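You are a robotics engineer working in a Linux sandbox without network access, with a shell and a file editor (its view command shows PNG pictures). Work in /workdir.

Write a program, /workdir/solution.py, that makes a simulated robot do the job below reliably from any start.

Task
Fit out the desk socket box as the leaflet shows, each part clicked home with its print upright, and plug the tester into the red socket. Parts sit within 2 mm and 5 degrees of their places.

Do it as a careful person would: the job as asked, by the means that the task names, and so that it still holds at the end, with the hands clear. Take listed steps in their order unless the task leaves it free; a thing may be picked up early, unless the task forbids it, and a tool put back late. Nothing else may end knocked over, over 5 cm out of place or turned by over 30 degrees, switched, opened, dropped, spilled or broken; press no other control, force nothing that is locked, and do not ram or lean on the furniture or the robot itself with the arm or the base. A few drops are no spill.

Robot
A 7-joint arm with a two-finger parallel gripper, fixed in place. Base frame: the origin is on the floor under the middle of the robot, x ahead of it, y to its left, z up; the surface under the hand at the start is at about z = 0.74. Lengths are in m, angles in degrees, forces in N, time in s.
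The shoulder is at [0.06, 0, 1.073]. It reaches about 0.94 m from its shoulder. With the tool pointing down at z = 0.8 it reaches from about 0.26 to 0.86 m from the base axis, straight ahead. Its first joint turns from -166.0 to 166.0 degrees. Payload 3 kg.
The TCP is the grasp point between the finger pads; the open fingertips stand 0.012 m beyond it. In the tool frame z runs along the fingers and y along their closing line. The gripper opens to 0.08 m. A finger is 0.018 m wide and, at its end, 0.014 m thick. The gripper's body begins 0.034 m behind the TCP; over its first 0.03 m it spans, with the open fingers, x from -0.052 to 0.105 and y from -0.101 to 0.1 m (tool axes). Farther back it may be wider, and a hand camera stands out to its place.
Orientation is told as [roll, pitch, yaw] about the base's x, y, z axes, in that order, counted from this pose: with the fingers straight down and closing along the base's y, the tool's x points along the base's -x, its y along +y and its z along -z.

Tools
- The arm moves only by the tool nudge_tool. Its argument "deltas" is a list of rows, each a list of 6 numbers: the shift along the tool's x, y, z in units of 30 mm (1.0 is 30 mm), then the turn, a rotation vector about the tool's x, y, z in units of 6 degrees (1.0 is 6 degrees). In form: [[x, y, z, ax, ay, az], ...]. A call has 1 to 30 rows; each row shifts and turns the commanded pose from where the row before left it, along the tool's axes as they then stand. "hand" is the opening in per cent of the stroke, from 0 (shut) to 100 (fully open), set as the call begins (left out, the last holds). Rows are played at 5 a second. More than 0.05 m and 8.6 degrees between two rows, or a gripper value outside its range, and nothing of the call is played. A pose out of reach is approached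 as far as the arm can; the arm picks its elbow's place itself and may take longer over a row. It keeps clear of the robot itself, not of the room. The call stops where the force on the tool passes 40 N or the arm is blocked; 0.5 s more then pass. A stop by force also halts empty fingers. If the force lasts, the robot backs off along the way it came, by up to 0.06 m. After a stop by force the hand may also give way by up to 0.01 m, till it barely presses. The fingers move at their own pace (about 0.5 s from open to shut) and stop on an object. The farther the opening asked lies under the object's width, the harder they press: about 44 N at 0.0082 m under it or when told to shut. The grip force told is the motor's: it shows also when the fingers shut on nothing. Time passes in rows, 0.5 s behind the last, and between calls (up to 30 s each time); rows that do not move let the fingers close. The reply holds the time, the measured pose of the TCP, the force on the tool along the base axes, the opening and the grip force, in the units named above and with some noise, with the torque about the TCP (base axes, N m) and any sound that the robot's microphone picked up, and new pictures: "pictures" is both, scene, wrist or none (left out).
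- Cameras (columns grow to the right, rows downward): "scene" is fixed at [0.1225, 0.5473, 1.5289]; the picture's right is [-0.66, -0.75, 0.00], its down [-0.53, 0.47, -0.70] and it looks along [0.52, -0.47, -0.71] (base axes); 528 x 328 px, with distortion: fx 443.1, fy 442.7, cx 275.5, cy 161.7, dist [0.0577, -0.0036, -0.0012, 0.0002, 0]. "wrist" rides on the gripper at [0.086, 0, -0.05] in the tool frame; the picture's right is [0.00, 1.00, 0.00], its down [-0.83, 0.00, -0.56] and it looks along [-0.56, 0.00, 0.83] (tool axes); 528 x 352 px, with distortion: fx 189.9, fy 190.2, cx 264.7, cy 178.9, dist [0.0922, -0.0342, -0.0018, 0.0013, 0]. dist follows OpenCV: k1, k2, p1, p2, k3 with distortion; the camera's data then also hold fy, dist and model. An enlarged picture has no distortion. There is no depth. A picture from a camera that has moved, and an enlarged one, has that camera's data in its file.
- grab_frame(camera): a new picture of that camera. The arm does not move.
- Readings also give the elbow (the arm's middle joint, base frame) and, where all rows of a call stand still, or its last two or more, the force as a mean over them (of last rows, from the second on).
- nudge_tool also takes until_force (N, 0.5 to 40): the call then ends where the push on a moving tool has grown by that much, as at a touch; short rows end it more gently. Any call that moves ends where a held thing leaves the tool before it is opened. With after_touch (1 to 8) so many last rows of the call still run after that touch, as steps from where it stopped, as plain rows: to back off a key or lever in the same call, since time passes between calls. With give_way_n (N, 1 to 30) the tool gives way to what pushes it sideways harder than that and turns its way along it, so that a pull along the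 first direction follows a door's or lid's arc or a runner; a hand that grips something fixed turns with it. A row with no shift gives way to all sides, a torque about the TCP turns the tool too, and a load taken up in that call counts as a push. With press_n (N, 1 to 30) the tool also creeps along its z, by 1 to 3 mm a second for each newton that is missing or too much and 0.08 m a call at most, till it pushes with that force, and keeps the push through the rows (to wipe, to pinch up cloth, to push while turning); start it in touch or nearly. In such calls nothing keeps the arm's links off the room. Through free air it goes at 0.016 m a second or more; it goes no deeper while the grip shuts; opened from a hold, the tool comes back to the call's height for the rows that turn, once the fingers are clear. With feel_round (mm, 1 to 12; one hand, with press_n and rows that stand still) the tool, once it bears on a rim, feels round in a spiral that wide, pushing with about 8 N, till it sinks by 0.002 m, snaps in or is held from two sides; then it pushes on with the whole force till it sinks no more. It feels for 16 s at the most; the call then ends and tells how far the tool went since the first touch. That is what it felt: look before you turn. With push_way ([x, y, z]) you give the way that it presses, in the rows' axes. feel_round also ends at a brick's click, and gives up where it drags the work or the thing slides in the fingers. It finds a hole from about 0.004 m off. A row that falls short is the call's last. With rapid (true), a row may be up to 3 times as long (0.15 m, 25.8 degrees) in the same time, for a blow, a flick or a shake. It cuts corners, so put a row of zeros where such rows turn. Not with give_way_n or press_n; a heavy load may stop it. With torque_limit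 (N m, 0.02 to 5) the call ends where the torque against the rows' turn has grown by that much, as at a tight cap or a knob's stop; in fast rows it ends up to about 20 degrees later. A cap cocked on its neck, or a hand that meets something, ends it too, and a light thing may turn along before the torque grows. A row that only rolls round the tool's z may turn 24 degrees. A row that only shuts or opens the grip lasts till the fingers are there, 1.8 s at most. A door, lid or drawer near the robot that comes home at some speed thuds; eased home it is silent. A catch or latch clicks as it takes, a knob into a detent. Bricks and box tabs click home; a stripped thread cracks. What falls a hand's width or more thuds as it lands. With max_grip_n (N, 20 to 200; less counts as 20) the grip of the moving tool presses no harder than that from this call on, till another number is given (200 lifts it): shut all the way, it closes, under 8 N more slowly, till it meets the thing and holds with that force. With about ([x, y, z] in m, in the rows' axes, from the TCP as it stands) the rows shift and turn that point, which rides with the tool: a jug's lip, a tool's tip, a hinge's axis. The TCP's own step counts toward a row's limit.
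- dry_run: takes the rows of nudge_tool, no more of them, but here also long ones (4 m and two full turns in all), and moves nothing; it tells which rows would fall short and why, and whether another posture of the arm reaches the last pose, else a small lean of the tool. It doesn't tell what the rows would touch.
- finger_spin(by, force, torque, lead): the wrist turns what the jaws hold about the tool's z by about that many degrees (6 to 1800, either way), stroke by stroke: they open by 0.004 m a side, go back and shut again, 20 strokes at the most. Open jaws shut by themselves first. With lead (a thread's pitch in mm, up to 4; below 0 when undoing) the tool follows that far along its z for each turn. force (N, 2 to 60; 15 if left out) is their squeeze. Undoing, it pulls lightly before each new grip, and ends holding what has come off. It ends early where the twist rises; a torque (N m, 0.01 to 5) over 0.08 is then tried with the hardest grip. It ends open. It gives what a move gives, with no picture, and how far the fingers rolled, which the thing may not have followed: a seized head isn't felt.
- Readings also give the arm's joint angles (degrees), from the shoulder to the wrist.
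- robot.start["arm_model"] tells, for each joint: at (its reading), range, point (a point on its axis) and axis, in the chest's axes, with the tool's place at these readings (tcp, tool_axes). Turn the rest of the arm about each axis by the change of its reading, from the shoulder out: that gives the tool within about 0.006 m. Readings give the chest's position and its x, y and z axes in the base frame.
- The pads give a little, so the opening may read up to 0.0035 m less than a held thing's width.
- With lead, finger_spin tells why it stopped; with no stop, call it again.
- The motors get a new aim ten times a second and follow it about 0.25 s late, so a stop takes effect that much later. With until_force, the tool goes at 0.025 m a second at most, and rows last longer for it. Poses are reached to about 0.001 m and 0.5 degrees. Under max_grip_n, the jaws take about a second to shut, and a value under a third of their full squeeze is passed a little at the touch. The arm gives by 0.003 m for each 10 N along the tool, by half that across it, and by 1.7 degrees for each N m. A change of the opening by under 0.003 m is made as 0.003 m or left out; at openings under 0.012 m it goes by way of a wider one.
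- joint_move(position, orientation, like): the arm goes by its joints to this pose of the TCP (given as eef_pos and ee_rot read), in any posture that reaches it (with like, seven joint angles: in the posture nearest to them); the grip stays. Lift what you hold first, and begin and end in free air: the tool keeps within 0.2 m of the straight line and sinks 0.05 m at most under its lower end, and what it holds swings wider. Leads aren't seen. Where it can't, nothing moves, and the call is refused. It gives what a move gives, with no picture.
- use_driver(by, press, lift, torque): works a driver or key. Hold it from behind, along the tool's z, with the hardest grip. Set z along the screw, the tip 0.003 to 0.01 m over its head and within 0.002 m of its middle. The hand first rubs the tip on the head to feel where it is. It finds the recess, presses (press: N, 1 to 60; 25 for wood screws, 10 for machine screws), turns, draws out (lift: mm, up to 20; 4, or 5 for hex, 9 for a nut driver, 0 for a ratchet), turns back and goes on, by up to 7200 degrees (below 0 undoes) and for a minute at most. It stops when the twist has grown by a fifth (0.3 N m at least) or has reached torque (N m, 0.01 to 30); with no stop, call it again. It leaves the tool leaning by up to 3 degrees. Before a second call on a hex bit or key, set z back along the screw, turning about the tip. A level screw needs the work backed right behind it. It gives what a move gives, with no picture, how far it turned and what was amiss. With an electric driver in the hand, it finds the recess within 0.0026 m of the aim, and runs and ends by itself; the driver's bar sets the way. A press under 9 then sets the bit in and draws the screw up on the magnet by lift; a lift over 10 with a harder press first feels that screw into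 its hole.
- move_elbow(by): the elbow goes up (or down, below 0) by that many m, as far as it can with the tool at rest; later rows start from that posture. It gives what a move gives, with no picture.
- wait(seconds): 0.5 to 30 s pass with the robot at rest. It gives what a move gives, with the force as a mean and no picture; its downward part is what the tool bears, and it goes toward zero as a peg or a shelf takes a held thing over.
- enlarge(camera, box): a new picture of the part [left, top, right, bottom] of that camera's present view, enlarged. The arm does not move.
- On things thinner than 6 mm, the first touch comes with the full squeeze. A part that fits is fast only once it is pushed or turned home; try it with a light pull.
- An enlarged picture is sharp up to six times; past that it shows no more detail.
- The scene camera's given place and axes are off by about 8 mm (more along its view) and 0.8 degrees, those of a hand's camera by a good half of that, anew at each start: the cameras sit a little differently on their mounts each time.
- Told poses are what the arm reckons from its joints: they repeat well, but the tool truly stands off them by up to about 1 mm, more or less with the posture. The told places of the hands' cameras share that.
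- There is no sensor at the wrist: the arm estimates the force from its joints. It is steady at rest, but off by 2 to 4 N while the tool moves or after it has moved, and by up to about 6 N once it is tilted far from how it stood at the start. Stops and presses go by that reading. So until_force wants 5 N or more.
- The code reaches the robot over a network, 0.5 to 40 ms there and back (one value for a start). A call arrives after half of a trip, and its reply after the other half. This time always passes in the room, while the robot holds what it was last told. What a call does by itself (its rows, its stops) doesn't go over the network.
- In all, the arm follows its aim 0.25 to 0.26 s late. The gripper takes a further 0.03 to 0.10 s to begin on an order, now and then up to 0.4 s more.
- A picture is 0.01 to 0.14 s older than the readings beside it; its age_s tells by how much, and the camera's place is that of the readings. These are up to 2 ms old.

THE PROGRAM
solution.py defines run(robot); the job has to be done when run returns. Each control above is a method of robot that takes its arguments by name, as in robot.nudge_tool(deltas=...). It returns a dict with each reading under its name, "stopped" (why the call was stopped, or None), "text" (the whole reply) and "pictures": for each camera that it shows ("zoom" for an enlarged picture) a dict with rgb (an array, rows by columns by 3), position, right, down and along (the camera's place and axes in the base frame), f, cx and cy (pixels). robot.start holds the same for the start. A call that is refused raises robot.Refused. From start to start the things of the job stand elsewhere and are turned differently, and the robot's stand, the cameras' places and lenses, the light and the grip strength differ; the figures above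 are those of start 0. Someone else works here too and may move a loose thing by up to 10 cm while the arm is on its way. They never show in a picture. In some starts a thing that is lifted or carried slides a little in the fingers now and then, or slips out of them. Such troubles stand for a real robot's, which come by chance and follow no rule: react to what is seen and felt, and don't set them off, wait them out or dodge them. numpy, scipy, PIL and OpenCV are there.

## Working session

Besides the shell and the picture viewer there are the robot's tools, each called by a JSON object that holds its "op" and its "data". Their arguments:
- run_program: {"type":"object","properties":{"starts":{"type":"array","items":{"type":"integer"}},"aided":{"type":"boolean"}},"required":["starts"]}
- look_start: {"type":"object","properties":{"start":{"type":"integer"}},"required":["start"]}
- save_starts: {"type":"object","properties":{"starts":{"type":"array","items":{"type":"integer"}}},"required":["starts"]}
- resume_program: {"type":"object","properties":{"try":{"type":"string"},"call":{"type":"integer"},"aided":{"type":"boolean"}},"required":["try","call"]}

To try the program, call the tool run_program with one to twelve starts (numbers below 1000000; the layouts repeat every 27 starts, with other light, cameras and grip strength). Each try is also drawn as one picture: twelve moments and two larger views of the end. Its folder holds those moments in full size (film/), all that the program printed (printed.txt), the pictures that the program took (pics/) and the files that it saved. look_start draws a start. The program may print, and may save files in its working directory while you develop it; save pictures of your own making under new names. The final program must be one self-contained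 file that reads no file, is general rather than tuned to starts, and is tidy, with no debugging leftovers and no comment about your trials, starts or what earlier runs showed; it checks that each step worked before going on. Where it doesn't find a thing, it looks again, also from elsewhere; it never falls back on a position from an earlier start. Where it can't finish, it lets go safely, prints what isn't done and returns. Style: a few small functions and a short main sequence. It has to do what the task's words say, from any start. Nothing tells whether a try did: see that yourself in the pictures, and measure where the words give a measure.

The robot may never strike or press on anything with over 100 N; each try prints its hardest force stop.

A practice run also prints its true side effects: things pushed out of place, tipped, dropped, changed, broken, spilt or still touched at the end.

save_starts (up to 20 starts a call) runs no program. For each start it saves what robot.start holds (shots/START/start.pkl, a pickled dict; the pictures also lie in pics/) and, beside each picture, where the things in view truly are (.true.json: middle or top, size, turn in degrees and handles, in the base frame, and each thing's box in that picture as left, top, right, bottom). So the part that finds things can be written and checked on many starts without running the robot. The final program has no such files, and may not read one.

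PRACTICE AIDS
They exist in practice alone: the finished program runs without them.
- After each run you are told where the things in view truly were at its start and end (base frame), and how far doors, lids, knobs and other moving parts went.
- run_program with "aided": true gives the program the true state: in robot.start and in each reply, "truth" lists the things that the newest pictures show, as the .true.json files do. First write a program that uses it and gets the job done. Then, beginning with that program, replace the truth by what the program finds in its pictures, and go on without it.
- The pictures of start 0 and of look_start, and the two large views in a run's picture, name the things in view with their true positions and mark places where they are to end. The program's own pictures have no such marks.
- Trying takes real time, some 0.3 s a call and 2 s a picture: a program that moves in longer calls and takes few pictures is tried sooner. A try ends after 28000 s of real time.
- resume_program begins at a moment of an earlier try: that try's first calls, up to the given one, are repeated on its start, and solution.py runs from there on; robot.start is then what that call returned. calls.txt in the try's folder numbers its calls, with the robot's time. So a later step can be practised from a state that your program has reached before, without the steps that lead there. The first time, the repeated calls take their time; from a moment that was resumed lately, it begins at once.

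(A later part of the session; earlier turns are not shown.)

```bash
cd /workdir && cat src/50_fit.py src/55_tumble.py src/60_desk.py
```

```text
# ---------------------------------------------------------------- fitting models to pictures

def slack(shifts, turns, axes=np.eye(3)):
    """How firmly a fit holds to its first guess: the leeway in mm and degrees along these axes."""
    return np.kron(np.eye(2), axes.T) / np.r_[np.multiply(shifts, MM), np.radians(turns)][:, None]


FLAT = slack([30, 30, 0.5], [0.1, 0.1, 30])
FREE = slack([30, 30, 15], [20, 20, 30])
MOUNT = slack([4, 4, 4], [0.6, 0.6, 0.6])


def unhidden(origin, points, solids):
    """Which points are seen from origin past the solids, given as (pose, half size)."""
    back, halves = inverse(np.array([T for T, _ in solids])), np.array([half for _, half in solids])[:, None]
    start = carry(back, origin[None])
    way = carry(back, points) - start + 1e-9
    middle, spread = -start / way, halves / abs(way)
    enter, leave = (middle - spread).max(2), (middle + spread).min(2)
    return ~((enter < leave) & (enter < 1) & (leave > 0)).any(0)


def seen(view, thing, T, points):
    """Which of these points of the thing at T the view shows."""
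    origin, reach = view.camera[:3, 3], np.linalg.norm(thing.corners, axis=1).max()
    ray, solids = unit(T[:3, 3] - origin), [(T, np.maximum(thing.half - 2.2 * MM, 0))]
    for other, half in view.fingers + solids_of(view.eye.desk.things, thing):
        offset = other[:3, 3] - origin
        if offset @ offset - (offset @ ray) ** 2 < (reach + np.sqrt(half @ half)) ** 2:
            solids.append((other, half))
    return view.shows(points) & unhidden(origin, points, solids)


class Edges:
    """The points of a thing's edges that a view shows, and where the picture has edges near them."""

    def __init__(self, view, thing, T, place):
        self.view, T = view, T @ shift(place)
        points = carry(T, thing.edges[:, 0])
        normals = thing.edges[:, 2:] @ T[:3, :3].T
        facing = (normals * unit(view.camera[:3, 3] - points)[:, None]).sum(2)
        crease = (normals[:, 0] * normals[:, 1]).sum(1)
        drawn = (facing.min(1) < 0) | (crease < 0.5) | (crease > 0.999) & (facing[:, 0] > 0.2)
        self.model = thing.edges[(facing.max(1) > 0) & drawn & seen(view, thing, T, points)]
        self.model[:, 0] += place
        self.pixel = view.pixel_size(T[:3, 3])

    def drawn(self, T):
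        """The points in the picture, with the directions along and across their edges."""
        points = carry(T, self.model[:, 0])
        uv = self.view.project(points)
        along = unit(self.view.project(points + self.model[:, 1] @ T[:3, :3].T * MM) - uv)
        return uv, along, along[:, ::-1] * [-1, 1]

    def contrast(self, T, offsets, span):
        """For each offset of the thing, how much contrast lies across its edges."""
        step = self.drawn(T)[2] * max(span / self.pixel, 0.8)
        uv = self.view.project(carry(T, self.model[:, 0]) + offsets[:, None])
        jump = np.linalg.norm(sample(self.view.image, uv + step) - sample(self.view.image, uv - step), axis=2)
        return (jump / (jump + 25)).sum(1)

    def match(self, T, reach):
        view, (uv, along, self.across) = self.view, self.drawn(T)
        self.reach = max(reach / self.pixel, 2.0)
        steps = np.arange(-np.ceil(self.reach) - 2, self.reach + 2.1, 0.5 if self.reach < 8 else 1.0)
        lines = uv[:, None] + steps[:, None] * self.across[:, None]
        profile = sample(view.image, lines + np.array([-1.5, 0, 1.5])[:, None, None, None] * along[:, None]).mean(0)
        slope = np.linalg.norm(profile[:, 2:] - profile[:, :-2], axis=2) / (steps[2] - steps[0])
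        before, peak, after = slope[:, :-2], slope[:, 1:-1], slope[:, 2:]
        places = steps[2:-2] + (steps[1] - steps[0]) / 2 * (before - after) / np.minimum(before - 2 * peak + after, -1e-6)
        merit = ((peak >= after) & (peak > before) & (peak > 2.2)) * np.sqrt(np.minimum(peak, 25))
        merit *= np.exp(-(steps[2:-2] / self.reach) ** 2 * 1.5)
        self.found = merit.max(1) > 0
        self.offset = places[np.arange(len(uv)), merit.argmax(1)] * self.found
        self.target = uv + self.offset[:, None] * self.across

    def equations(self, T, tolerance):
        """Weighted misfits, and how they change with the thing's pose and the camera's."""
        camera, points = self.view.camera, carry(T, self.model[:, 0])
        q = carry(inverse(camera), points)
        misfit = ((self.target - self.view.pixels(q)) * self.across).sum(1)
        g = np.c_[self.across, -(self.across * q[:, :2]).sum(1) / q[:, 2]] * self.view.f / q[:, 2:]
        outer = g @ camera[:3, :3].T
        noise = max(np.hypot(0.4, 0.15 * MM / self.pixel), self.reach / 5) * tolerance
        weight = self.found / np.sqrt((noise ** 2 + misfit ** 2) * (1 + len(q) / 40))
        return np.c_[outer, np.cross(points - T[:3, 3], outer), -g, -np.cross(q, g), misfit] * weight[:, None]

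    def support(self, T):
        self.match(T, 0.8 * MM)
        return self.found / (1 + (self.offset / np.hypot(0.7, 0.5 * MM / self.pixel)) ** 4)


def edges_in(views, thing, T):
    """The edges that the views show of a thing at T, and of the parts that are fitted into it."""
    sets = [Edges(view, part, T, place) for view in views for part, place in [(thing, np.zeros(3)), *thing.fitted]]
    return [edges for edges in sets if len(edges.model)]


def improved(T, guess, stiffness, sets, eye=None, tolerance=1.0):
    """One least-squares step for a pose and, given the eye, for that eye's correction too."""
    count, rows = 6, [edges.equations(T, tolerance) for edges in sets]
    rows.append(np.c_[stiffness, np.zeros((6, 6)), -stiffness @ step_between(guess, T)])
    if eye:
        count = 12
        rows.append(np.c_[np.zeros((6, 6)), MOUNT, -MOUNT @ step_between(np.eye(4), eye.correction)])
    rows = np.vstack(rows)
    step = np.linalg.solve(rows[:, :count].T @ rows[:, :count], rows[:, :count].T @ rows[:, 12])
    if eye:
        eye.correction = eye.correction @ moved(np.eye(4), step[6:])
    return moved(T, step[:6])


def slide(thing, T, views, reach, axes=(X, Y)):
    """T, shifted along two axes by up to reach to where the thing's edges meet the most contrast."""
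    ticks = np.linspace(-reach, reach, 21)
    offsets = grid(ticks, ticks) @ axes
    contrast = sum(edges.contrast(T, offsets, reach / 12) for edges in edges_in(views, thing, T))
    return shift(offsets[np.argmax((contrast + 1) * (1 - 0.1 * (offsets ** 2).sum(1) / reach ** 2))]) @ T


def refine(thing, guess, views, stiffness, reach=3 * MM, start=None):
    """The pose near guess at which the thing's edges lie on the pictures' edges."""
    T = guess if start is None else start
    for k, radius in enumerate(np.geomspace(reach, MM, 5)):
        if k in (0, 2):
            sets = edges_in(views, thing, T)
        for edges in sets:
            edges.match(T, radius)
        for _ in range(3):
            T = improved(T, guess, stiffness, sets)
    return T


def calibrate(thing, views):
    """Correct the camera's mount so that all views agree on the thing's pose."""
    guess = T = thing.pose
    sets = []
    for view in views:
        alone = refine(thing, slide(thing, guess, [view], 8 * MM), [view], slack([30, 30, 3], [1, 1, 5]))
        for edges in edges_in([view], thing, alone):
            edges.match(alone, MM)
            sets.append(edges)
    for tolerance in np.geomspace(10, 1, 15):
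        T = improved(T, guess, slack([30, 30, 2], [0.1, 0.1, 30]), sets, views[0].eye, tolerance)
    thing.pose = T


def skin_match(thing, T, views):
    """From 0 to 1: how well the faces show the thing's colour and print, each in its own light."""
    total, weight = 0.0, 1e-9
    for view, (normal, points, colours) in itertools.product(views, thing.faces):
        normal, middle = T[:3, :3] @ normal, carry(T, normal[None] * thing.half)[0]
        facing, pixel = normal @ unit(view.camera[:3, 3] - middle), view.pixel_size(middle)
        if facing < 0.15:
            continue
        share = min(1, facing * (thing.spacing * MM / pixel) ** 2)
        points = carry(T, points[:int(len(points) * share) + 1])
        shown = np.flatnonzero(seen(view, thing, T, points))
        if len(shown) > 5:
            uv, colours = view.project(points[shown]), colours[shown]
            found, plain = sample(view.image, uv) * view.eye.balance, (colours == COLOURS[thing.colour]).all(1)
            lit = max(normal[2], 0) * (gap(T, view.tool)[0] > 0.035)
            light = np.clip(np.median(found.sum(1) / colours.sum(1)), 0.2 + 0.35 * lit, 1.6)
            error = np.log((found + 25) / (light * colours + 25))
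            error -= np.clip(np.median(error, axis=0), -0.4, 0.4)
            match = 1 / (1 + ((error - 0.6 * error.mean(1, keepdims=True)) ** 2).sum(1) / 0.2 ** 2)
            hue = sample(view.likeness(thing.colour), uv)[plain].mean() if plain.any() and lit > 0.7 else 0.8
            area = facing / share / pixel
            total, weight = total + area * match.sum() * (0.3 + 0.7 * hue), weight + area * len(shown)
    return total / weight


def in_sight(thing, view):
    """Whether the view shows enough of the thing's place to tell if it is there."""
    return sum(len(edges.model) for edges in edges_in([view], thing, thing.pose)) > len(thing.edges) / (6 if thing.long else 4)


def edge_match(thing, T, views):
    """From 0 to 1: the share of the thing's edges that the pictures bear out."""
    sets = edges_in(views, thing, T)
    return sum(edges.support(T).sum() for edges in sets) / (sum(len(edges.model) for edges in sets) + 3)


def quality(thing, T, views):
    """From 0 to 1: how well the thing at T explains the pictures."""
    return edge_match(thing, T, views) ** 0.5 * skin_match(thing, T, views) ** 0.5


def print_match(thing, T, views):
    """Above 0 if the views show the print as it would be at T, below 0 if they show that it is not there."""
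    _, points, colours = thing.faces[2]
    points, evidence = carry(T, points), []
    for view in views:
        facing, shown = T[:3, 2] @ unit(view.camera[:3, 3] - points.mean(0)), seen(view, thing, T, points)
        if facing > 0.15 and shown.mean() > 0.5:
            drawn, found = np.log(colours[shown] + 20), np.log(sample(view.image, view.project(points[shown])) + 5)
            drawn, found = drawn - drawn.mean(0), found - found.mean(0)
            correlation = (drawn * found).mean() / np.sqrt((drawn.var() + 1e-6) * (found.var() + 0.05 ** 2))
            evidence.append((correlation - 0.2) * min(1, facing / 0.5))
    return max(evidence, key=abs, default=0)


def better(*fits):
    """The best of some pairs of a quality and a pose."""
    return max(fits, key=lambda fit: fit[0], default=(0.0, None))


def best_of(thing, poses, views):
    return better(*((quality(thing, T, views), T) for T in poses))


def right_way_round(thing, T, views, stiffness=FLAT):
    """The quality and pose of the best among the attitudes that have about the same outline as T."""
    poses = T @ thing.lookalikes if stiffness is FREE else thing.ways_round(T)
    fits = [best_of(thing, [refine(thing, T, views, stiffness, 4 * MM)], views) for T in poses]
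    return max(fits, key=lambda fit: fit[0] * (1 + 0.7 * print_match(thing, fit[1], views)))


def colour_map(views, colours, places, floor, top):
    """From 0 to 1: how much each place seems covered by something in these colours, with its top at that height."""
    low, high = (np.c_[places, np.full(len(places), z)] for z in (floor, top))
    total, count = 0, 0
    for view in views:
        shown = view.shows(high, view.fingers + solids_of(thing for thing in view.eye.desk.things if thing.name == 'leaflet'))
        covered = 1 - 0.6 * sample(view.likeness('desk'), view.project(low))
        total, count = total + sample(view.likeness(*colours), view.project(high)) * covered * shown, count + shown
    return total / np.maximum(count, 1)


def footprint_kernel(thing, half, yaw, cell):
    count = int((np.hypot(*half[:2]) + 8 * MM) / cell)
    ticks = np.arange(-count, count + 1) * cell
    local = abs(grid(ticks, ticks) @ turn(Z, yaw)[:2, :2])
    outside = (local - half[:2]).max(1)
    inner = np.clip(0.5 - outside / cell, 0, 1)
    ring = (1 - inner) * (outside < 7 * MM)
    if thing.marks_on(-1):
        inner *= outside > -6 * MM
    return (inner / inner.sum() - ring / ring.sum()).reshape(len(ticks), -1).astype(np.float32)


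def footprints_in(colours, thing, views, centre, radius, floor, count):
    """The likeliest poses of a thing that rests on the floor height and shows these colours from above."""
    cell, yaws = (3 * MM, np.arange(0, 180, 2.5)) if thing.long else (2 * MM, np.arange(0, 180, 11.25))
    ticks = np.arange(-radius - thing.half.max(), radius + thing.half.max(), cell)
    places, peaks = grid(ticks, ticks) + centre[:2], []
    free = np.ones(len(places), bool)
    for T, half in views[0].eye.desk.obstacles(thing):
        free &= (abs(carry(inverse(T), np.c_[places, np.full(len(places), floor + 6 * MM)])) > half + 2 * MM).any(1)
    for attitude in {abs(Q[2, :3]).argmax(): Q for Q in thing.attitudes}.values():
        half = abs(attitude[:3, :3]) @ thing.half
        filled = np.float32(colour_map(views, colours, places, floor, floor + 2 * half[2]) * free).reshape(len(ticks), -1)
        if not thing.long and thing.colour != 'black':
            filled = cv2.morphologyEx(filled, cv2.MORPH_CLOSE, cv2.getStructuringElement(cv2.MORPH_ELLIPSE, (11, 11)))
        scores = np.array([cv2.filter2D(filled, -1, footprint_kernel(thing, half, yaw, cell)).ravel() for yaw in yaws])
        best = scores.max(0)
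        for _ in range(count):
            k = best.argmax()
            peaks.append((best[k], shift([*places[k], floor + half[2]]) @ turn(Z, yaws[scores[:, k].argmax()]) @ attitude))
            best[np.linalg.norm(places - places[k], axis=1) < 0.02] = -1
    return distinct(thing, [T for score, T in sorted(peaks, key=lambda peak: -peak[0]) if score > 0.1], count)


def footprints(thing, *where):
    return [T for colours in thing.palettes for T in footprints_in(colours, thing, *where)]


def search(thing, views, centre, radius, floor):
    """The quality and pose of the thing, if it rests on the floor height within radius of centre."""
    fits = []
    for T in footprints(thing, views, centre, radius, floor, 3 if thing.long else 4):
        near = sorted(views, key=lambda view: view.pixel_size(T[:3, 3]) / (view.shows(thing.outline(T, 0)).mean() + 0.01))[:2]
        for start in [T, T @ turn(Z, 180)] if thing.long else [T]:
            start = refine(thing, slide(thing, start, near, (18 if thing.long else 6) * MM), near, FLAT)
            fits.append((*best_of(thing, thing.ways_round(start) if thing.dark_foot else [start], near), near))
    fits.sort(key=lambda fit: -fit[0])
    return better(*(right_way_round(thing, T, near) for score, T, near in fits[:2] if score > 0.7 * fits[0][0]))


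def leaning_pose(leaflet, box, view):
    """The quality and pose of the leaflet, which leans back from a line on the desk behind the box."""
    x, y, yaw = grid(np.arange(-0.3, 0.3, 0.012), np.arange(0.1, 0.4, 0.008), np.arange(-24, 25, 3)).T
    feet = box.pose @ shift(np.c_[x, y, np.full(len(x), -box.half[2])]) @ turn(Z, yaw)
    poses, rim, score = feet @ turn(X, 60) @ shift(leaflet.half[1] * Y), leaflet.edges[::7, 0] * [1, 1, 0], 0
    for side in (-1, 1):
        points = carry(poses, rim * (1 + side * 7 * MM / leaflet.half))
        paper = sample(view.likeness('paper') - view.likeness('desk'), view.project(points))
        score -= side * (paper * view.shows(points, view.fingers)).sum(1)
    T = refine(leaflet, poses[score.argmax()], [view], FLAT, 10 * MM)
    return edge_match(leaflet, T, [view]), T


def rough_match(thing, poses, views, span):
    """For many poses at once: how well edges lie within span of the thing's, with its colour between them."""
    sides = np.vstack([np.roll(grid([-1, 1], [-1, 1], np.linspace(-0.8, 0.8, 5)), k, 1) for k in range(3)])
    points, along = sides * thing.half, abs(sides) < 1
    flesh = thing.faces[2][1][:30] * np.c_[np.full((30, 2), 0.9), np.linspace(-0.9, 0.9, 30)]
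    desk, score = views[0].eye.desk, 0
    for view in views:
        local = inverse(view.camera) @ poses
        facing = ((inverse(local)[:, None, :3, 3] - points) * sides > 0) & ~along
        weight = np.array([0, 1, 0.4])[facing.sum(2)]
        uv = view.pixels(carry(local, points))
        step = unit(view.pixels(carry(local, points + along * MM)) - uv)[..., ::-1] * [-1, 1]
        step *= max(span / view.pixel_size(poses[0, :3, 3]), 1)
        jump = np.linalg.norm(sample(view.image, uv + step) - sample(view.image, uv - step), axis=2)
        colour = sample(view.likeness(*thing.palettes[-1]) - view.bare, view.pixels(carry(local, flesh)))
        score += (weight * jump / (jump + 25)).sum(1) / weight.sum(1) + 0.3 * colour.mean(1)
    inside = desk.distances(carry(poses, flesh), thing) <= 0
    return score / len(views) - 0.4 * inside.any(0).mean(1)


def scattered(thing, poses, total, shifts, sweep):
    """Round each pose a row of random ones, itself the first. Their turns move the thing's corners by about sweep."""
    steps = np.random.default_rng(len(poses)).normal(size=(len(poses), total // len(poses), 6))
    steps[:, 0] = 0
    radii = np.hypot(np.roll(thing.half, 1), np.roll(thing.half, 2))
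    return poses[:, None] @ moved(np.eye(4), steps * np.r_[np.full(3, shifts), sweep / radii])


def distinct(thing, poses, count):
    """The first few poses that differ in their outlines."""
    kept = []
    for T in poses:
        corners = carry(T, SIGNS * thing.half)
        if all(np.linalg.norm(corners[:, None] - other, axis=2).min(1).max() > 5 * MM for _, other in kept):
            kept.append((T, corners))
    return [T for T, _ in kept[:count]]


def tumbled(thing, views, centre, radius):
    """The quality and pose of a thing that lies on others or leans on them, by a random search in all attitudes."""
    floors = views[0].eye.desk.height + np.array([0, 20, 40, 55]) * MM
    seeds = [T for floor in floors for T in footprints(thing, views, centre, radius, floor, 3)]
    if not seeds:
        return 0.0, None
    poses = scattered(thing, np.array(seeds), 20000, 8 * MM, 30 * MM).reshape(-1, 4, 4)
    scores = rough_match(thing, poses, views, 4 * MM)
    for span, keep in ((3, 200), (2.5, 120), (2, 60), (1.5, 40), (1, 30), (1, 20)):
        tries = scattered(thing, poses[np.argsort(-scores)[:keep]], 4000, span * MM, 1.4 * span * MM)
        scores = rough_match(thing, tries.reshape(-1, 4, 4), views, span * MM).reshape(keep, -1)
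        poses, scores = tries[np.arange(keep), scores.argmax(1)], scores.max(1)
    return better(*(right_way_round(thing, T, views, FREE) for T in distinct(thing, poses[np.argsort(-scores)], 3)))


# ---------------------------------------------------------------- room on the desk

def body_points():
    """Points on the underside of the gripper's body, its side box and its camera, in the tool's frame."""
    pieces = [([(-22, -34), (0, -34), (22, -34), *grid([-32, 32], [-50, -72, -95])], np.linspace(-103, 103, 17)),
              ([(-40, -43), (-52, -43), (-52, -61), (-52, -80)], (-17, 0, 17)),
              ([(97, -49), (107, -66), (78, -62), (88, -80), (55, -76)], (-22, 0, 22))]
    return np.array([(x, y, z) for section, across in pieces for x, z in section for y in across]) * MM


def finger_points(width, across=(0, 0.5, 1)):
    """Points in the fingers at this opening, at some shares of their thickness from the pads."""
    x, y, z, side = grid([-1, 0, 1], across, [12, 5, -2, -9, -17, -25, -34], [-1, 1]).T
    root = np.clip((4 - z) / 38, 0, 1)
    return np.c_[x * (9 + 3 * root), side * (y * (14 + 12 * root) + width / 2 / MM), z] * MM


BODY = body_points()
ARM_RADIUS = 0.06


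class Desk:
    """The desk's height, the things on it, and a map of where it is bare (above 0) or cluttered (below)."""
    CELL = 3 * MM
    TICKS = np.arange(-270, 271) * CELL

    def __init__(self, things):
        self.things, self.height, self.frame, self.walls = things, DESK_GUESS, np.eye(4), []
        self.bare = np.zeros((len(self.TICKS),) * 2, np.float32)

    def settle_on(self, box):
        self.frame = raised(box.pose, -box.half[2])
        self.height = self.frame[2, 3]

    def note(self, view):
        points = carry(self.frame, grid(self.TICKS, self.TICKS, [2 * MM]))
        shown = view.shows(points, view.fingers + [(T, half + 4 * MM) for T, half in solids_of(self.things)])
        bare = sample(view.bare, view.project(points[shown]))
        self.bare.ravel()[shown] = self.bare.ravel()[shown] / 2 + bare - 0.5

    def bareness(self, points):
        local = (points - self.frame[:3, 3]) @ self.frame[:3, :3]
        return sample(self.bare, (local[..., 1::-1] - self.TICKS[0]) / self.CELL)

    def find_walls(self):
        """A wall may stand wherever the desk is not seen to go on, but for the robot's side."""
        self.walls = []
        for axis, side in ((0, -1), (0, 1), (1, 1)):
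            bare, cluttered = (self.bare > 0.2).sum(1 - axis), (self.bare < -0.2).sum(1 - axis)
            extent = (side * self.TICKS)[(bare > 15) & (bare > cluttered)].max(initial=0.3)
            self.walls.append((self.frame @ shift(np.eye(3)[axis] * side * (extent + 1)), np.ones(3)))

    def obstacles(self, but):
        """The solids to keep clear of. The leaflet counts with the space behind it."""
        solids = list(self.walls)
        for thing in self.things:
            if thing is not but and thing.pose is not None:
                low, high = thing.corners.min(0), thing.corners.max(0)
                if thing.name == 'leaflet':
                    low, high = low - [0.01, 0, 0.15], high + [0.01, 0.01, 0.003]
                if thing.name == 'box':
                    low, high = low - 4 * MM * X, high + 4 * MM * X
                solids.append((thing.pose @ shift((low + high) / 2), (high - low) / 2))
        return solids

    def distances(self, points, but=None):
        """From each point to the desk's top and to each obstacle near by, along a new first axis."""
        result, flat = [points[..., 2] - self.height], points.reshape(-1, 3)
        middle, spread = flat.mean(0), np.linalg.norm(np.ptp(flat, axis=0)) / 2 + 0.1
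        for T, half in self.obstacles(but):
            if np.linalg.norm(T[:3, 3] - middle) < spread + np.linalg.norm(half):
                beyond = np.maximum(abs((points - T[:3, 3]) @ T[:3, :3]) - half, 0)
                result.append(np.sqrt((beyond ** 2).sum(-1)))
        return np.array(result)

    def crowding(self, tools, span, opening, thing):
        """For each tool pose, a cost that grows as the hand, shut or open, nears anything but the thing it is for."""
        fingers = carry(tools, np.vstack([finger_points(span - MM, [0]), finger_points(opening)]))
        room = self.distances(fingers, thing).min(-1)
        body = self.distances(carry(tools, BODY), thing).min(-1) - 3 * MM
        cost = np.exp(-room / (3 * MM)).sum(0) + 2 * np.exp(-body / (8 * MM)).sum(0)
        on_clutter = ((self.bareness(fingers) < -0.2) & (fingers[..., 2] < self.height + 9 * MM)).any(1)
        blocked = (room[0] < 1.5 * MM) | (room[1:] < 1.2 * MM).any(0) | (body < 3 * MM).any(0)
        return np.where(blocked, np.inf, cost + 4 * on_clutter)
```

```bash
cd /workdir && cat src/70_plan.py src/80_cell.py src/85_find.py
```

```text
# ---------------------------------------------------------------- planning a move of one part

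PAD = grid(np.linspace(-7.5, 7.5, 5), [0], np.linspace(-6.5, 10.5, 6)) * MM
TILTS = (-40, -30, -20, -10, 0, 10, 20, 25, 30, 35, 40, 45, 50, 60)
Plan = collections.namedtuple('Plan', 'cost grip span opening goal skew', defaults=(None, 0))


class Goal(collections.namedtuple('Goal', 'seat host entry cost', defaults=(None, 0, 0))):
    """A pose for a part: on the desk, or in the frame of a host that it goes into by the depth entry."""

    @property
    def pose(self):
        return self.host.pose @ self.seat if self.host else self.seat


def levelled(T):
    """The four quarter turns that bring a frame's z nearest to upright."""
    return QUARTER_TURNS[np.argsort(-(T @ QUARTER_TURNS)[:, 2, 2], kind='stable')[:4]]


def skewed(T, angle):
    return moved(T, np.r_[0, 0, 0, np.radians(angle) * Z])


def tilt_of(tool):
    return np.degrees(np.arctan2(tool[..., 2, 0], -tool[..., 2, 2]))


def way_out(thing, tool):
    """How the fingers leave a thing: lengthwise from the bezel's windows, else as steeply as their pads allow."""
    return -tool[:3, 2] if thing and thing.long else unit(Z - tool[2, 1] * tool[:3, 1])


def grasps(thing, T, handle):
    """For each attitude of the hand to a thing at T, a plan with a choice of grips: tool poses in its frame."""
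    faces = [Q for Q in QUARTER_TURNS if Q[2, 2] and (T @ Q)[2, 2] > -0.3] if thing.long else levelled(T)
    for Q, tilt in itertools.product(faces, TILTS):
        half, frame = handle.half @ abs(Q[:3, :3]), shift(handle.x * X) @ Q
        span, along = 2 * half[1], np.linspace(-1, 1, 7) * np.clip(half[0] * 0.75, 10 * MM, 15 * MM)
        places = grid(along, [0], half[2] + np.arange(-12, 8, 1.5) * MM)
        grips = shift(places) @ hand_turn(0, tilt)
        overlap = (np.clip((half - abs(carry(grips, PAD))) / (3 * MM) + 0.5, 0, 1)).prod(2).mean(1)
        fits = (overlap > 0.15) & ~thing.meets(carry(frame @ grips, BODY), 5 * MM)
        fits &= ~thing.meets(carry(frame @ grips, finger_points(span + handle.play)), 2 * MM)
        costs = 2.5 * (1 - np.minimum(overlap / 0.8, 1)) ** 2 + (places[:, 0] / 0.025) ** 2 + (tilt / 60) ** 2
        costs += 3 * abs(Q[2, 1]) + abs(handle.skew) / 10 + abs(handle.x) / 0.06
        if fits.any() and span < 0.062:
            yield Plan(costs[fits], frame @ grips[fits], span, span + handle.play, skew=handle.skew)


def cheapest_first(picks):
    return sorted((pick for pick in picks if np.isfinite(pick.cost.min())), key=lambda pick: pick.cost.min())


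class Planner:
    """Chooses how to take a part, and where to put it next."""

    def __init__(self, kinematics, desk):
        self.kinematics, self.desk, self.failures = kinematics, desk, []

    def strain(self, tool, thing):
        """The cost of the arm's posture at this tool pose and above it, and of having failed there before."""
        posture, low = self.kinematics.solve(tool)
        if posture is None:
            return np.inf
        above, high = self.kinematics.solve(shift(0.07 * way_out(thing, tool)) @ tool, posture)
        room = self.desk.distances(self.kinematics.forward(posture[None])[1][0], thing).min() - ARM_RADIUS
        if above is None or abs(above - posture).max() > 50 or room < 0.008:
            return np.inf
        failures = sum(np.less(gap(tool, failed), (0.02, 12)).all() for failed in self.failures)
        return (low + high) / 4 + np.exp(-room / 0.02) + 0.7 * failures ** 2

    def picks(self, thing, T, handles):
        """The ways to take the thing at T by these handles, cheapest first."""
        found = []
        for pick in (pick for handle in handles for pick in grasps(thing, T, handle)):
            tools = skewed(T, pick.skew) @ pick.grip
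            for opening, extra in ((pick.opening, 0), (pick.span + NARROW, 0.5)):
                total = pick.cost + extra + self.desk.crowding(tools, pick.span, opening, thing)
                if total.min() < 4 or pick.skew or opening <= pick.span + NARROW:
                    break
            if np.isfinite(total.min()):
                found.append(pick._replace(cost=total + self.strain(tools[total.argmin()], thing), opening=opening))
        return cheapest_first(found)

    def best(self, thing, picks, goals, tilts=(-50, 60)):
        """The cheapest plan that takes the thing to one of the goals, or None."""
        best = Plan(np.inf, None, 0, 0)
        for pick, goal in sorted(itertools.product(picks, goals), key=lambda pair: pair[0].cost.min() + pair[1].cost):
            if pick.cost.min() + goal.cost >= best.cost:
                break
            tools = goal.pose @ pick.grip
            if tilts[0] - 1 <= tilt_of(tools[0]) <= tilts[1] + 1 and abs(tools[0, 2, 1]) < 0.5:
                total = pick.cost + goal.cost + self.desk.crowding(tools, pick.span, pick.span + NARROW, thing)
                k = total.argmin()
                if total[k] < best.cost:
                    plan = pick._replace(cost=total[k] + self.strain(tools[k], thing), grip=pick.grip[k], goal=goal)
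                    best = plan if plan.cost < best.cost else best
        return best if best.goal else None

    def stands(self, thing, T, block):
        """Goals on the block, if it is free, with the thing a quarter turn nearer to upright. Pins go into its holes."""
        if self.desk.distances(carry(block.pose, (block.half[2] + 0.02) * Z[None]), thing).min() < 0.015:
            return []
        if upside_down(T):
            return [Goal(thing.resting(turn(Z, yaw) @ turn(axis, 90), block.half[2]), block)
                    for yaw in range(0, 360, 30) for axis in (X, Y)]
        return [Goal(raised(turn(Z, yaw), block.half[2] + thing.half[2]), block, thing.pins)
                for yaw in range(0, 360, 180 if thing.pins else 30)]

    def spots(self, thing, T):
        """Goals on bare desk, in easy reach, at which the thing rests on the same side as at T."""
        side, goals = inverse(levelled(T)[0]), []
        radii, angles = grid(np.arange(0.42, 0.71, 0.04), np.arange(-60, 105, 4)).T
        places = self.kinematics.around(angles, radii, self.desk.height)
        half = abs(side[:3, :3]) @ thing.half
        patch = grid(*(np.linspace(-h - 0.025, h + 0.025, int(h / 0.004) + 9) for h in half[:2]), [0])
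        for yaw in range(0, 360, 30):
            flat = shift(places) @ turn(Z, yaw)
            fits = (self.desk.bareness(carry(flat, patch)) > 0.2).all(1)
            if fits.any():
                room = self.desk.distances(carry(flat[fits], patch[::3]), thing)[1:].min((0, 2), initial=1)
                costs = 4 * np.exp(-room / 0.03) + 2 * np.linalg.norm(places[fits, :2] - T[:2, 3], axis=1)
                costs += ((radii[fits] - 0.58) / 0.1) ** 2
                goals += [Goal(thing.resting(flat[fits][k] @ side, self.desk.height), cost=costs[k])
                          for k in np.argsort(costs)[:3] if room[k] > 0]
        return goals

    def onward(self, thing, T, picks, homes, block):
        """A plan that fits the thing if it is upright at T, or else turns it up: the bezel on the desk."""
        if upright(T):
            return self.best(thing, picks, homes, (-10, 20))
        if thing.long:
            return self.best(thing, picks, self.spots(thing, shift(T[:3, 3]) @ turn(X, 90 * upside_down(T))))
        return self.best(thing, picks, self.stands(thing, T, block), (0 if thing.pins and not upside_down(T) else -50, 60))

    def next_move(self, thing, homes, block):
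        """The plan for the thing as it lies. Where it lies badly, it is first moved to a better spot."""
        picks = self.picks(thing, thing.pose, thing.handles(thing.pose))
        direct = self.onward(thing, thing.pose, picks, homes, block)
        if direct and direct.cost < 6:
            return direct
        if not picks or picks[0].cost.min() > 4:
            picks = cheapest_first(picks + self.picks(thing, thing.pose, thing.spare_handles))
        spots = self.spots(thing, thing.pose)
        for _ in range(12):
            aside = self.best(thing, picks[:4], spots)
            if not aside:
                break
            T = aside.goal.pose
            then = self.onward(thing, T, self.picks(thing, T, thing.handles(T)), homes, block)
            if then and then.cost < min(6.5, direct.cost - 1.5 if direct else np.inf):
                return aside
            spots = [spot for spot in spots if gap(spot.pose, T)[1] > 1]
        if not direct:
            raise Setback(f'there is no way to take the {thing.name}')
        return direct


# ---------------------------------------------------------------- getting about

class Cell:
    """The robot at its desk."""

    def __init__(self, robot):
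        self.things = make_things()
        self.arm = Arm(robot)
        self.desk = Desk(self.things.values())
        self.eye = Eye(robot, self.arm, self.desk)
        self.kinematics = self.arm.kinematics
        self.planner = Planner(self.kinematics, self.desk)
        self.held, self.grip, self.origin = None, None, None
        self.fixed = [self.things['box'], self.things['leaflet']]
        scene = camera_pose(robot.start['pictures']['scene'])
        self.work_bearing = bearing(scene[:3, 3] - scene[:3, 2] * (scene[2, 3] - DESK_GUESS) / scene[2, 2]
                                    - self.kinematics.shoulder)

    def loose(self):
        return [thing for thing in self.things.values() if thing not in self.fixed and thing is not self.held]

    def hand_points(self):
        load = [carry(inverse(self.grip), self.held.corners)] if self.held else []
        return np.vstack([BODY, finger_points(self.arm.width), *load])

    def hand_room(self, tools):
        """The least distance of the hand and its load from anything, at each tool pose."""
        return self.desk.distances(carry(tools, self.hand_points()), self.held).min((0, 2))

    def room(self, postures):
        """The least distance of the arm, the hand and its load from anything, at each posture."""
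        tools, balls = self.kinematics.forward(postures)
        return np.minimum(self.hand_room(tools), self.desk.distances(balls, self.held).min((0, 2)) - ARM_RADIUS)

    def aloft(self, tool, height):
        return raised(tool, max(0, self.desk.height + height - carry(tool, self.hand_points())[:, 2].min()))


def swing_is_clear(cell, start, end):
    """Whether the hand goes about straight from one posture to another, with nothing in the arm's way."""
    postures = np.linspace(start, end, 24)
    path = cell.kinematics.forward(postures)[0][:, :3, 3]
    if (abs(path - np.linspace(path[0], path[-1], 24)) > [0.1, 0.1, 0.035]).any():
        return False
    room = cell.room(postures)
    return room.min() > min(0.022, *room[[0, -1]] - MM)


def halfway(cell, start, end, height):
    """Postures to pass through between two others: on the straight line, or with the hand upright and in easy reach."""
    kinematics, middle = cell.kinematics, (start + end) / 2
    tools = kinematics.forward(np.array([start, middle, end]))[0]
    place = tools[::2, :3, 3].mean(0)
    yield kinematics.solve(cell.aloft(pose(tools[1, :3, :3], place), height), middle)[0]
    angle = bearing(place - kinematics.shoulder)
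    easy = kinematics.solve(cell.aloft(shift(kinematics.around(angle, 0.52, place[2])) @ hand_turn(angle), height))[0]
    yield None if easy is None else np.r_[easy[:6], middle[6]]


def bridge(cell, start, end, height, splits=3):
    """Postures that lead on from the start to the end by clear swings, or None."""
    if swing_is_clear(cell, start, end):
        return [end]
    for middle in halfway(cell, start, end, height) if splits else ():
        there = middle is not None and bridge(cell, start, middle, height, splits - 1)
        onward = there and bridge(cell, middle, end, height, splits - 1)
        if onward:
            return there + onward
    return None


def route(cell, target, height):
    """Poses and postures from above the hand to above the target, or None."""
    solve = cell.kinematics.solve
    start, end = cell.aloft(cell.arm.aim, height), cell.aloft(target, height)
    first, last = solve(start, cell.arm.posture)[0], solve(end, solve(target)[0])[0]
    if first is None:
        start, first = cell.arm.aim, cell.arm.posture
    way = last is not None and bridge(cell, first, last, height)
    return way and [(start, first), *((cell.kinematics.tool_at(q), q) for q in way[:-1]), (end, last)]


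def reach(cell, target):
    """Up, across and down to the target, no higher than need be. False if there is no way."""
    arm = cell.arm

    def straight(T, pace):
        return gap(arm.aim, T)[0] < MM or arm.glide(T, pace)

    for height in (0.075, 0.1, 0.13, 0.17, 0.22):
        way = route(cell, target, height)
        if way:
            if straight(way[0][0], 0.025) and all(arm.swing(T, q) for T, q in way[1:]) and straight(target, 0.01):
                return True
            require(not arm.stopped, f'the arm was stopped: {arm.stopped}')
    return False


def travel(cell, target):
    require(reach(cell, target), 'there is no clear way for the arm')


def reach_any(cell, tools, costs):
    """Go to the tool pose that costs least, counting the arm's strain and its way. False if none is in reach."""
    choices = []
    for tool, cost in zip(tools, costs):
        posture, strain = cell.kinematics.solve(tool) if np.isfinite(cost) else (None, cost)
        if posture is not None and cell.room(posture[None])[0] > 0.03:
            choices.append((cost + strain / 2 + abs(posture - cell.arm.posture).max() / 250, tool))
    return any(reach(cell, tool) for _, tool in sorted(choices, key=lambda choice: choice[0])[:4])


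# ---------------------------------------------------------------- finding things

POOR, DOUBTFUL, FOUND, SURE = 0.4, 0.5, 0.6, 0.72
NEAR_BOX = ((-0.2, -0.045), (0, -0.045), (0.22, -0.045))
FAR_FROM_BOX = ((0.3, -0.2), (0.3, 0.08), (-0.25, 0.08), (-0.2, -0.2))


def overview(cell, point):
    """A picture of the desk round a point, from high up."""
    angle = bearing(point - cell.kinematics.shoulder)
    yaws, tilts = grid([0, -20, 20], [17, 8, 26, -2, -15]).T
    tools = cell.eye.tool_pose(hand_turn(angle + yaws, tilts), point, 0.52)
    require(reach_any(cell, tools, abs(yaws) / 20 + abs(tilts - 17) / 9), 'a viewpoint is out of reach')
    return cell.eye.enlarge(cell.eye.size * [0.13, 0], cell.eye.size * [0.87, 0.74])


def look_round(cell, outline, distance, sides):
    """Pictures of these points, with the hand turned and tilted by about the angles of each side."""
    centre = outline.mean(0)
    for yaw, tilt in sides:
        yaws, tilts = grid([0, -15, 15, -30, 30, -50, 50, -70, 70], [0, 10, -10, -20, 25]).T
        attitudes = hand_turn(bearing(centre - cell.kinematics.shoulder) + yaw + yaws, tilt + tilts)
        if reach_any(cell, cell.eye.tool_pose(attitudes, centre, distance), abs(yaws) / 15 + abs(tilts) / 10):
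            yield cell.eye.look(outline)


def find_box(cell):
    """Find the box and the leaflet behind it. Gives the picture in which the box was found."""
    box, leaflet = cell.fixed
    for turned in (-7, -35, 20, -20, 5):
        point = cell.kinematics.around(cell.work_bearing + turned, 0.62, DESK_GUESS)
        with setbacks_told():
            view = overview(cell, point)
            cell.eye.balance_on_desk(view)
            rough = search(box, [view], point, 0.35, DESK_GUESS)[1]
            require(rough is not None, 'the box is not in view')
            close = cell.eye.look(box.outline(rough, 0.04))
            score, T = search(box, [close], rough[:3, 3], 0.02, DESK_GUESS)
            require(score > FOUND, 'the box is not in view')
            box.pose = T
            score, T = leaning_pose(leaflet, box, view)
            require(score > 0.4, 'the leaflet is not in view')
            leaflet.pose = T
            return close
    raise Setback('the box and its leaflet were not found')


def measure_box(cell, first_view):
    """Look at the box from several sides, to learn its pose and how the camera sits on the hand."""
    box, views = cell.things['box'], [first_view]
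    outline = box.outline(raised(box.pose, 0.005), 0.015)
    for view in look_round(cell, outline, 0.22, ((0, 25), (-90, 0), (0, -20), (90, 0))):
        views.append(view)
        calibrate(box, views)
    require(len(views) > 2, 'the box cannot be seen from near by')
    calibrate(box, views)
    cell.desk.settle_on(box)


def find_loose(cell, things, views, centre, radius):
    """Give each of the things its pose, if the views show it on the desk. The surest is settled first."""
    for thing in things:
        thing.lose()
    fits = {thing: search(thing, views, centre, radius, cell.desk.height) for thing in things}
    for thing in sorted(things, key=lambda thing: -fits[thing][0]):
        score, T = fits[thing]
        if score > FOUND and cell.desk.distances(T[None, :3, 3])[1:].min(initial=1) < 4 * MM:
            score, T = search(thing, views, centre, radius, cell.desk.height)
        thing.pose = T if score > FOUND else None
    for view in views:
        cell.desk.note(view)


def survey(cell, places):
    """Look for all that is missing, from above these places round the box. Gives the pictures."""
    views = []
    for point in carry(cell.desk.frame, np.c_[places, np.zeros(len(places))]):
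        with setbacks_told():
            views.append(overview(cell, point))
    require(views, 'the desk cannot be looked over')
    find_loose(cell, [thing for thing in cell.loose() if thing.pose is None], views, cell.desk.frame[:3, 3], 0.55)
    cell.desk.find_walls()
    return views


def hunt(cell, thing, place):
    """A thing's pose or None, from three looks round a place. It may lie on top of others, or lean on them."""
    centre, radius = np.r_[place[:2], cell.desk.height + 0.02], 0.12 + thing.half.max()
    views = list(look_round(cell, centre + SIGNS * [radius, radius, 0.02], 0.3, ((0, 10), (100, -10), (-100, -10))))
    score, T = search(thing, views, centre, radius, cell.desk.height) if views else (0, None)
    if score < SURE and len(views) > 1:
        score, T = better((score, T), tumbled(thing, views, centre, radius))
    return T if score > DOUBTFUL else None


def guesses(cell, thing, hunch):
    """Poses for a thing, or None: as it is known, by a hunch, near its last places, on the desk, on top of the box."""
    yield from (thing.pose, hunch)
    for place in thing.trail[:-3:-1]:
        yield hunt(cell, thing, place)
    for places in (NEAR_BOX, FAR_FROM_BOX):
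        views = survey(cell, places)
        yield thing.pose
        for T in footprints(thing, views, cell.desk.frame[:3, 3], 0.55, cell.desk.height, 2):
            yield hunt(cell, thing, T[:3, 3])
    for place in carry(cell.desk.frame, np.outer([-0.08, 0.08], X)):
        yield hunt(cell, thing, place)


def recheck(cell, centre):
    """Find anew those loose things round the centre that are no longer where they were."""
    view, gone = cell.eye.look(centre + SIGNS * [0.12, 0.12, 0.01]), []
    for thing in cell.loose():
        T = thing.pose
        if T is not None and np.linalg.norm(T[:3, 3] - centre) < 0.08 + thing.half.max():
            if in_sight(thing, view) and quality(thing, refine(thing, T, [view], FLAT), [view]) < POOR:
                gone.append(thing)
    find_loose(cell, gone, [view], centre, 0.2)


def faces_shown(cell, thing, poses, cameras):
    """For each camera place, whether it sees the print of the thing in each of these poses."""
    normals, prints = poses[:, :3, 2], carry(poses, (thing.half[2] + MM) * Z[None])[:, 0]
    others = solids_of(cell.things.values(), thing)
    return np.array([((unit(camera - prints) * normals).sum(1) > 0.35) & unhidden(camera, prints, others)
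                     for camera in cameras]).reshape(-1, len(poses))


def next_viewpoint(cell, thing, views, unsure):
    """Go where faces are seen that may bear the print, or, if unsure, to a new side. False if none is needed."""
    centre, before = thing.pose[:3, 3], np.reshape([view.camera[:3, 3] for view in views], (-1, 3))
    poses = np.array([thing.pose, *(thing.pose @ Q for Q in thing.lookalikes)])
    unseen = ~faces_shown(cell, thing, poses, before).any(0)
    if not (unsure or unseen[0]):
        return False
    yaws, tilts = grid(np.arange(0, 360, 20), [-28, -14, 0, 15]).T
    tools = cell.eye.tool_pose(hand_turn(yaws, tilts), centre, 0.17 + thing.half.max())
    cameras, others = (tools @ cell.eye.mount)[:, :3, 3], solids_of(cell.things.values(), thing)
    news = faces_shown(cell, thing, poses, cameras) & unseen
    clear = np.array([unhidden(camera, thing.outline(thing.pose, -2 * MM), others).mean() for camera in cameras])
    repeated = (unit(cameras - centre) @ unit(before - centre).T).max(1, initial=0.7)
    costs = 4 * (1 - clear) + 10 * repeated - 2 * news[:, 0] - 3 * news.sum(1) / max(unseen.sum(), 1) + abs(tilts) / 30
    return reach_any(cell, tools, np.where(news.any(1) | unsure, costs, np.inf))


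def inspect(cell, thing):
    """Look at a thing from close by, until it is clear how it lies and which face bears its print."""
    views, score = [], 0
    while len(views) < 5 and next_viewpoint(cell, thing, views, score < SURE and len(views) < 3):
        if not views:
            recheck(cell, thing.pose[:3, 3])
            require(thing.pose is not None, f'the {thing.name} is no longer where it was')
        views.append(cell.eye.look(thing.outline(thing.pose, 0.015)))
        centre, T = thing.pose[:3, 3], refine(thing, slide(thing, thing.pose, views, 6 * MM), views, FLAT)
        score, T = better(right_way_round(thing, T, views), search(thing, views, centre, 0.02, thing.foot(T)))
        if score < SURE and len(views) > 1:
            score, T = better((score, T), tumbled(thing, views, centre, 0.02))
        thing.pose = T
    require(score > FOUND, f'the {thing.name} is not where it seemed to be')


def locate(cell, thing, hunch=None):
    """Know the thing's pose, wherever it has got to."""
    for T in guesses(cell, thing, hunch):
        if T is not None:
            thing.pose = T
            with setbacks_told():
                return inspect(cell, thing)
            thing.lose()
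    raise Setback(f'the {thing.name} is not to be seen')
```

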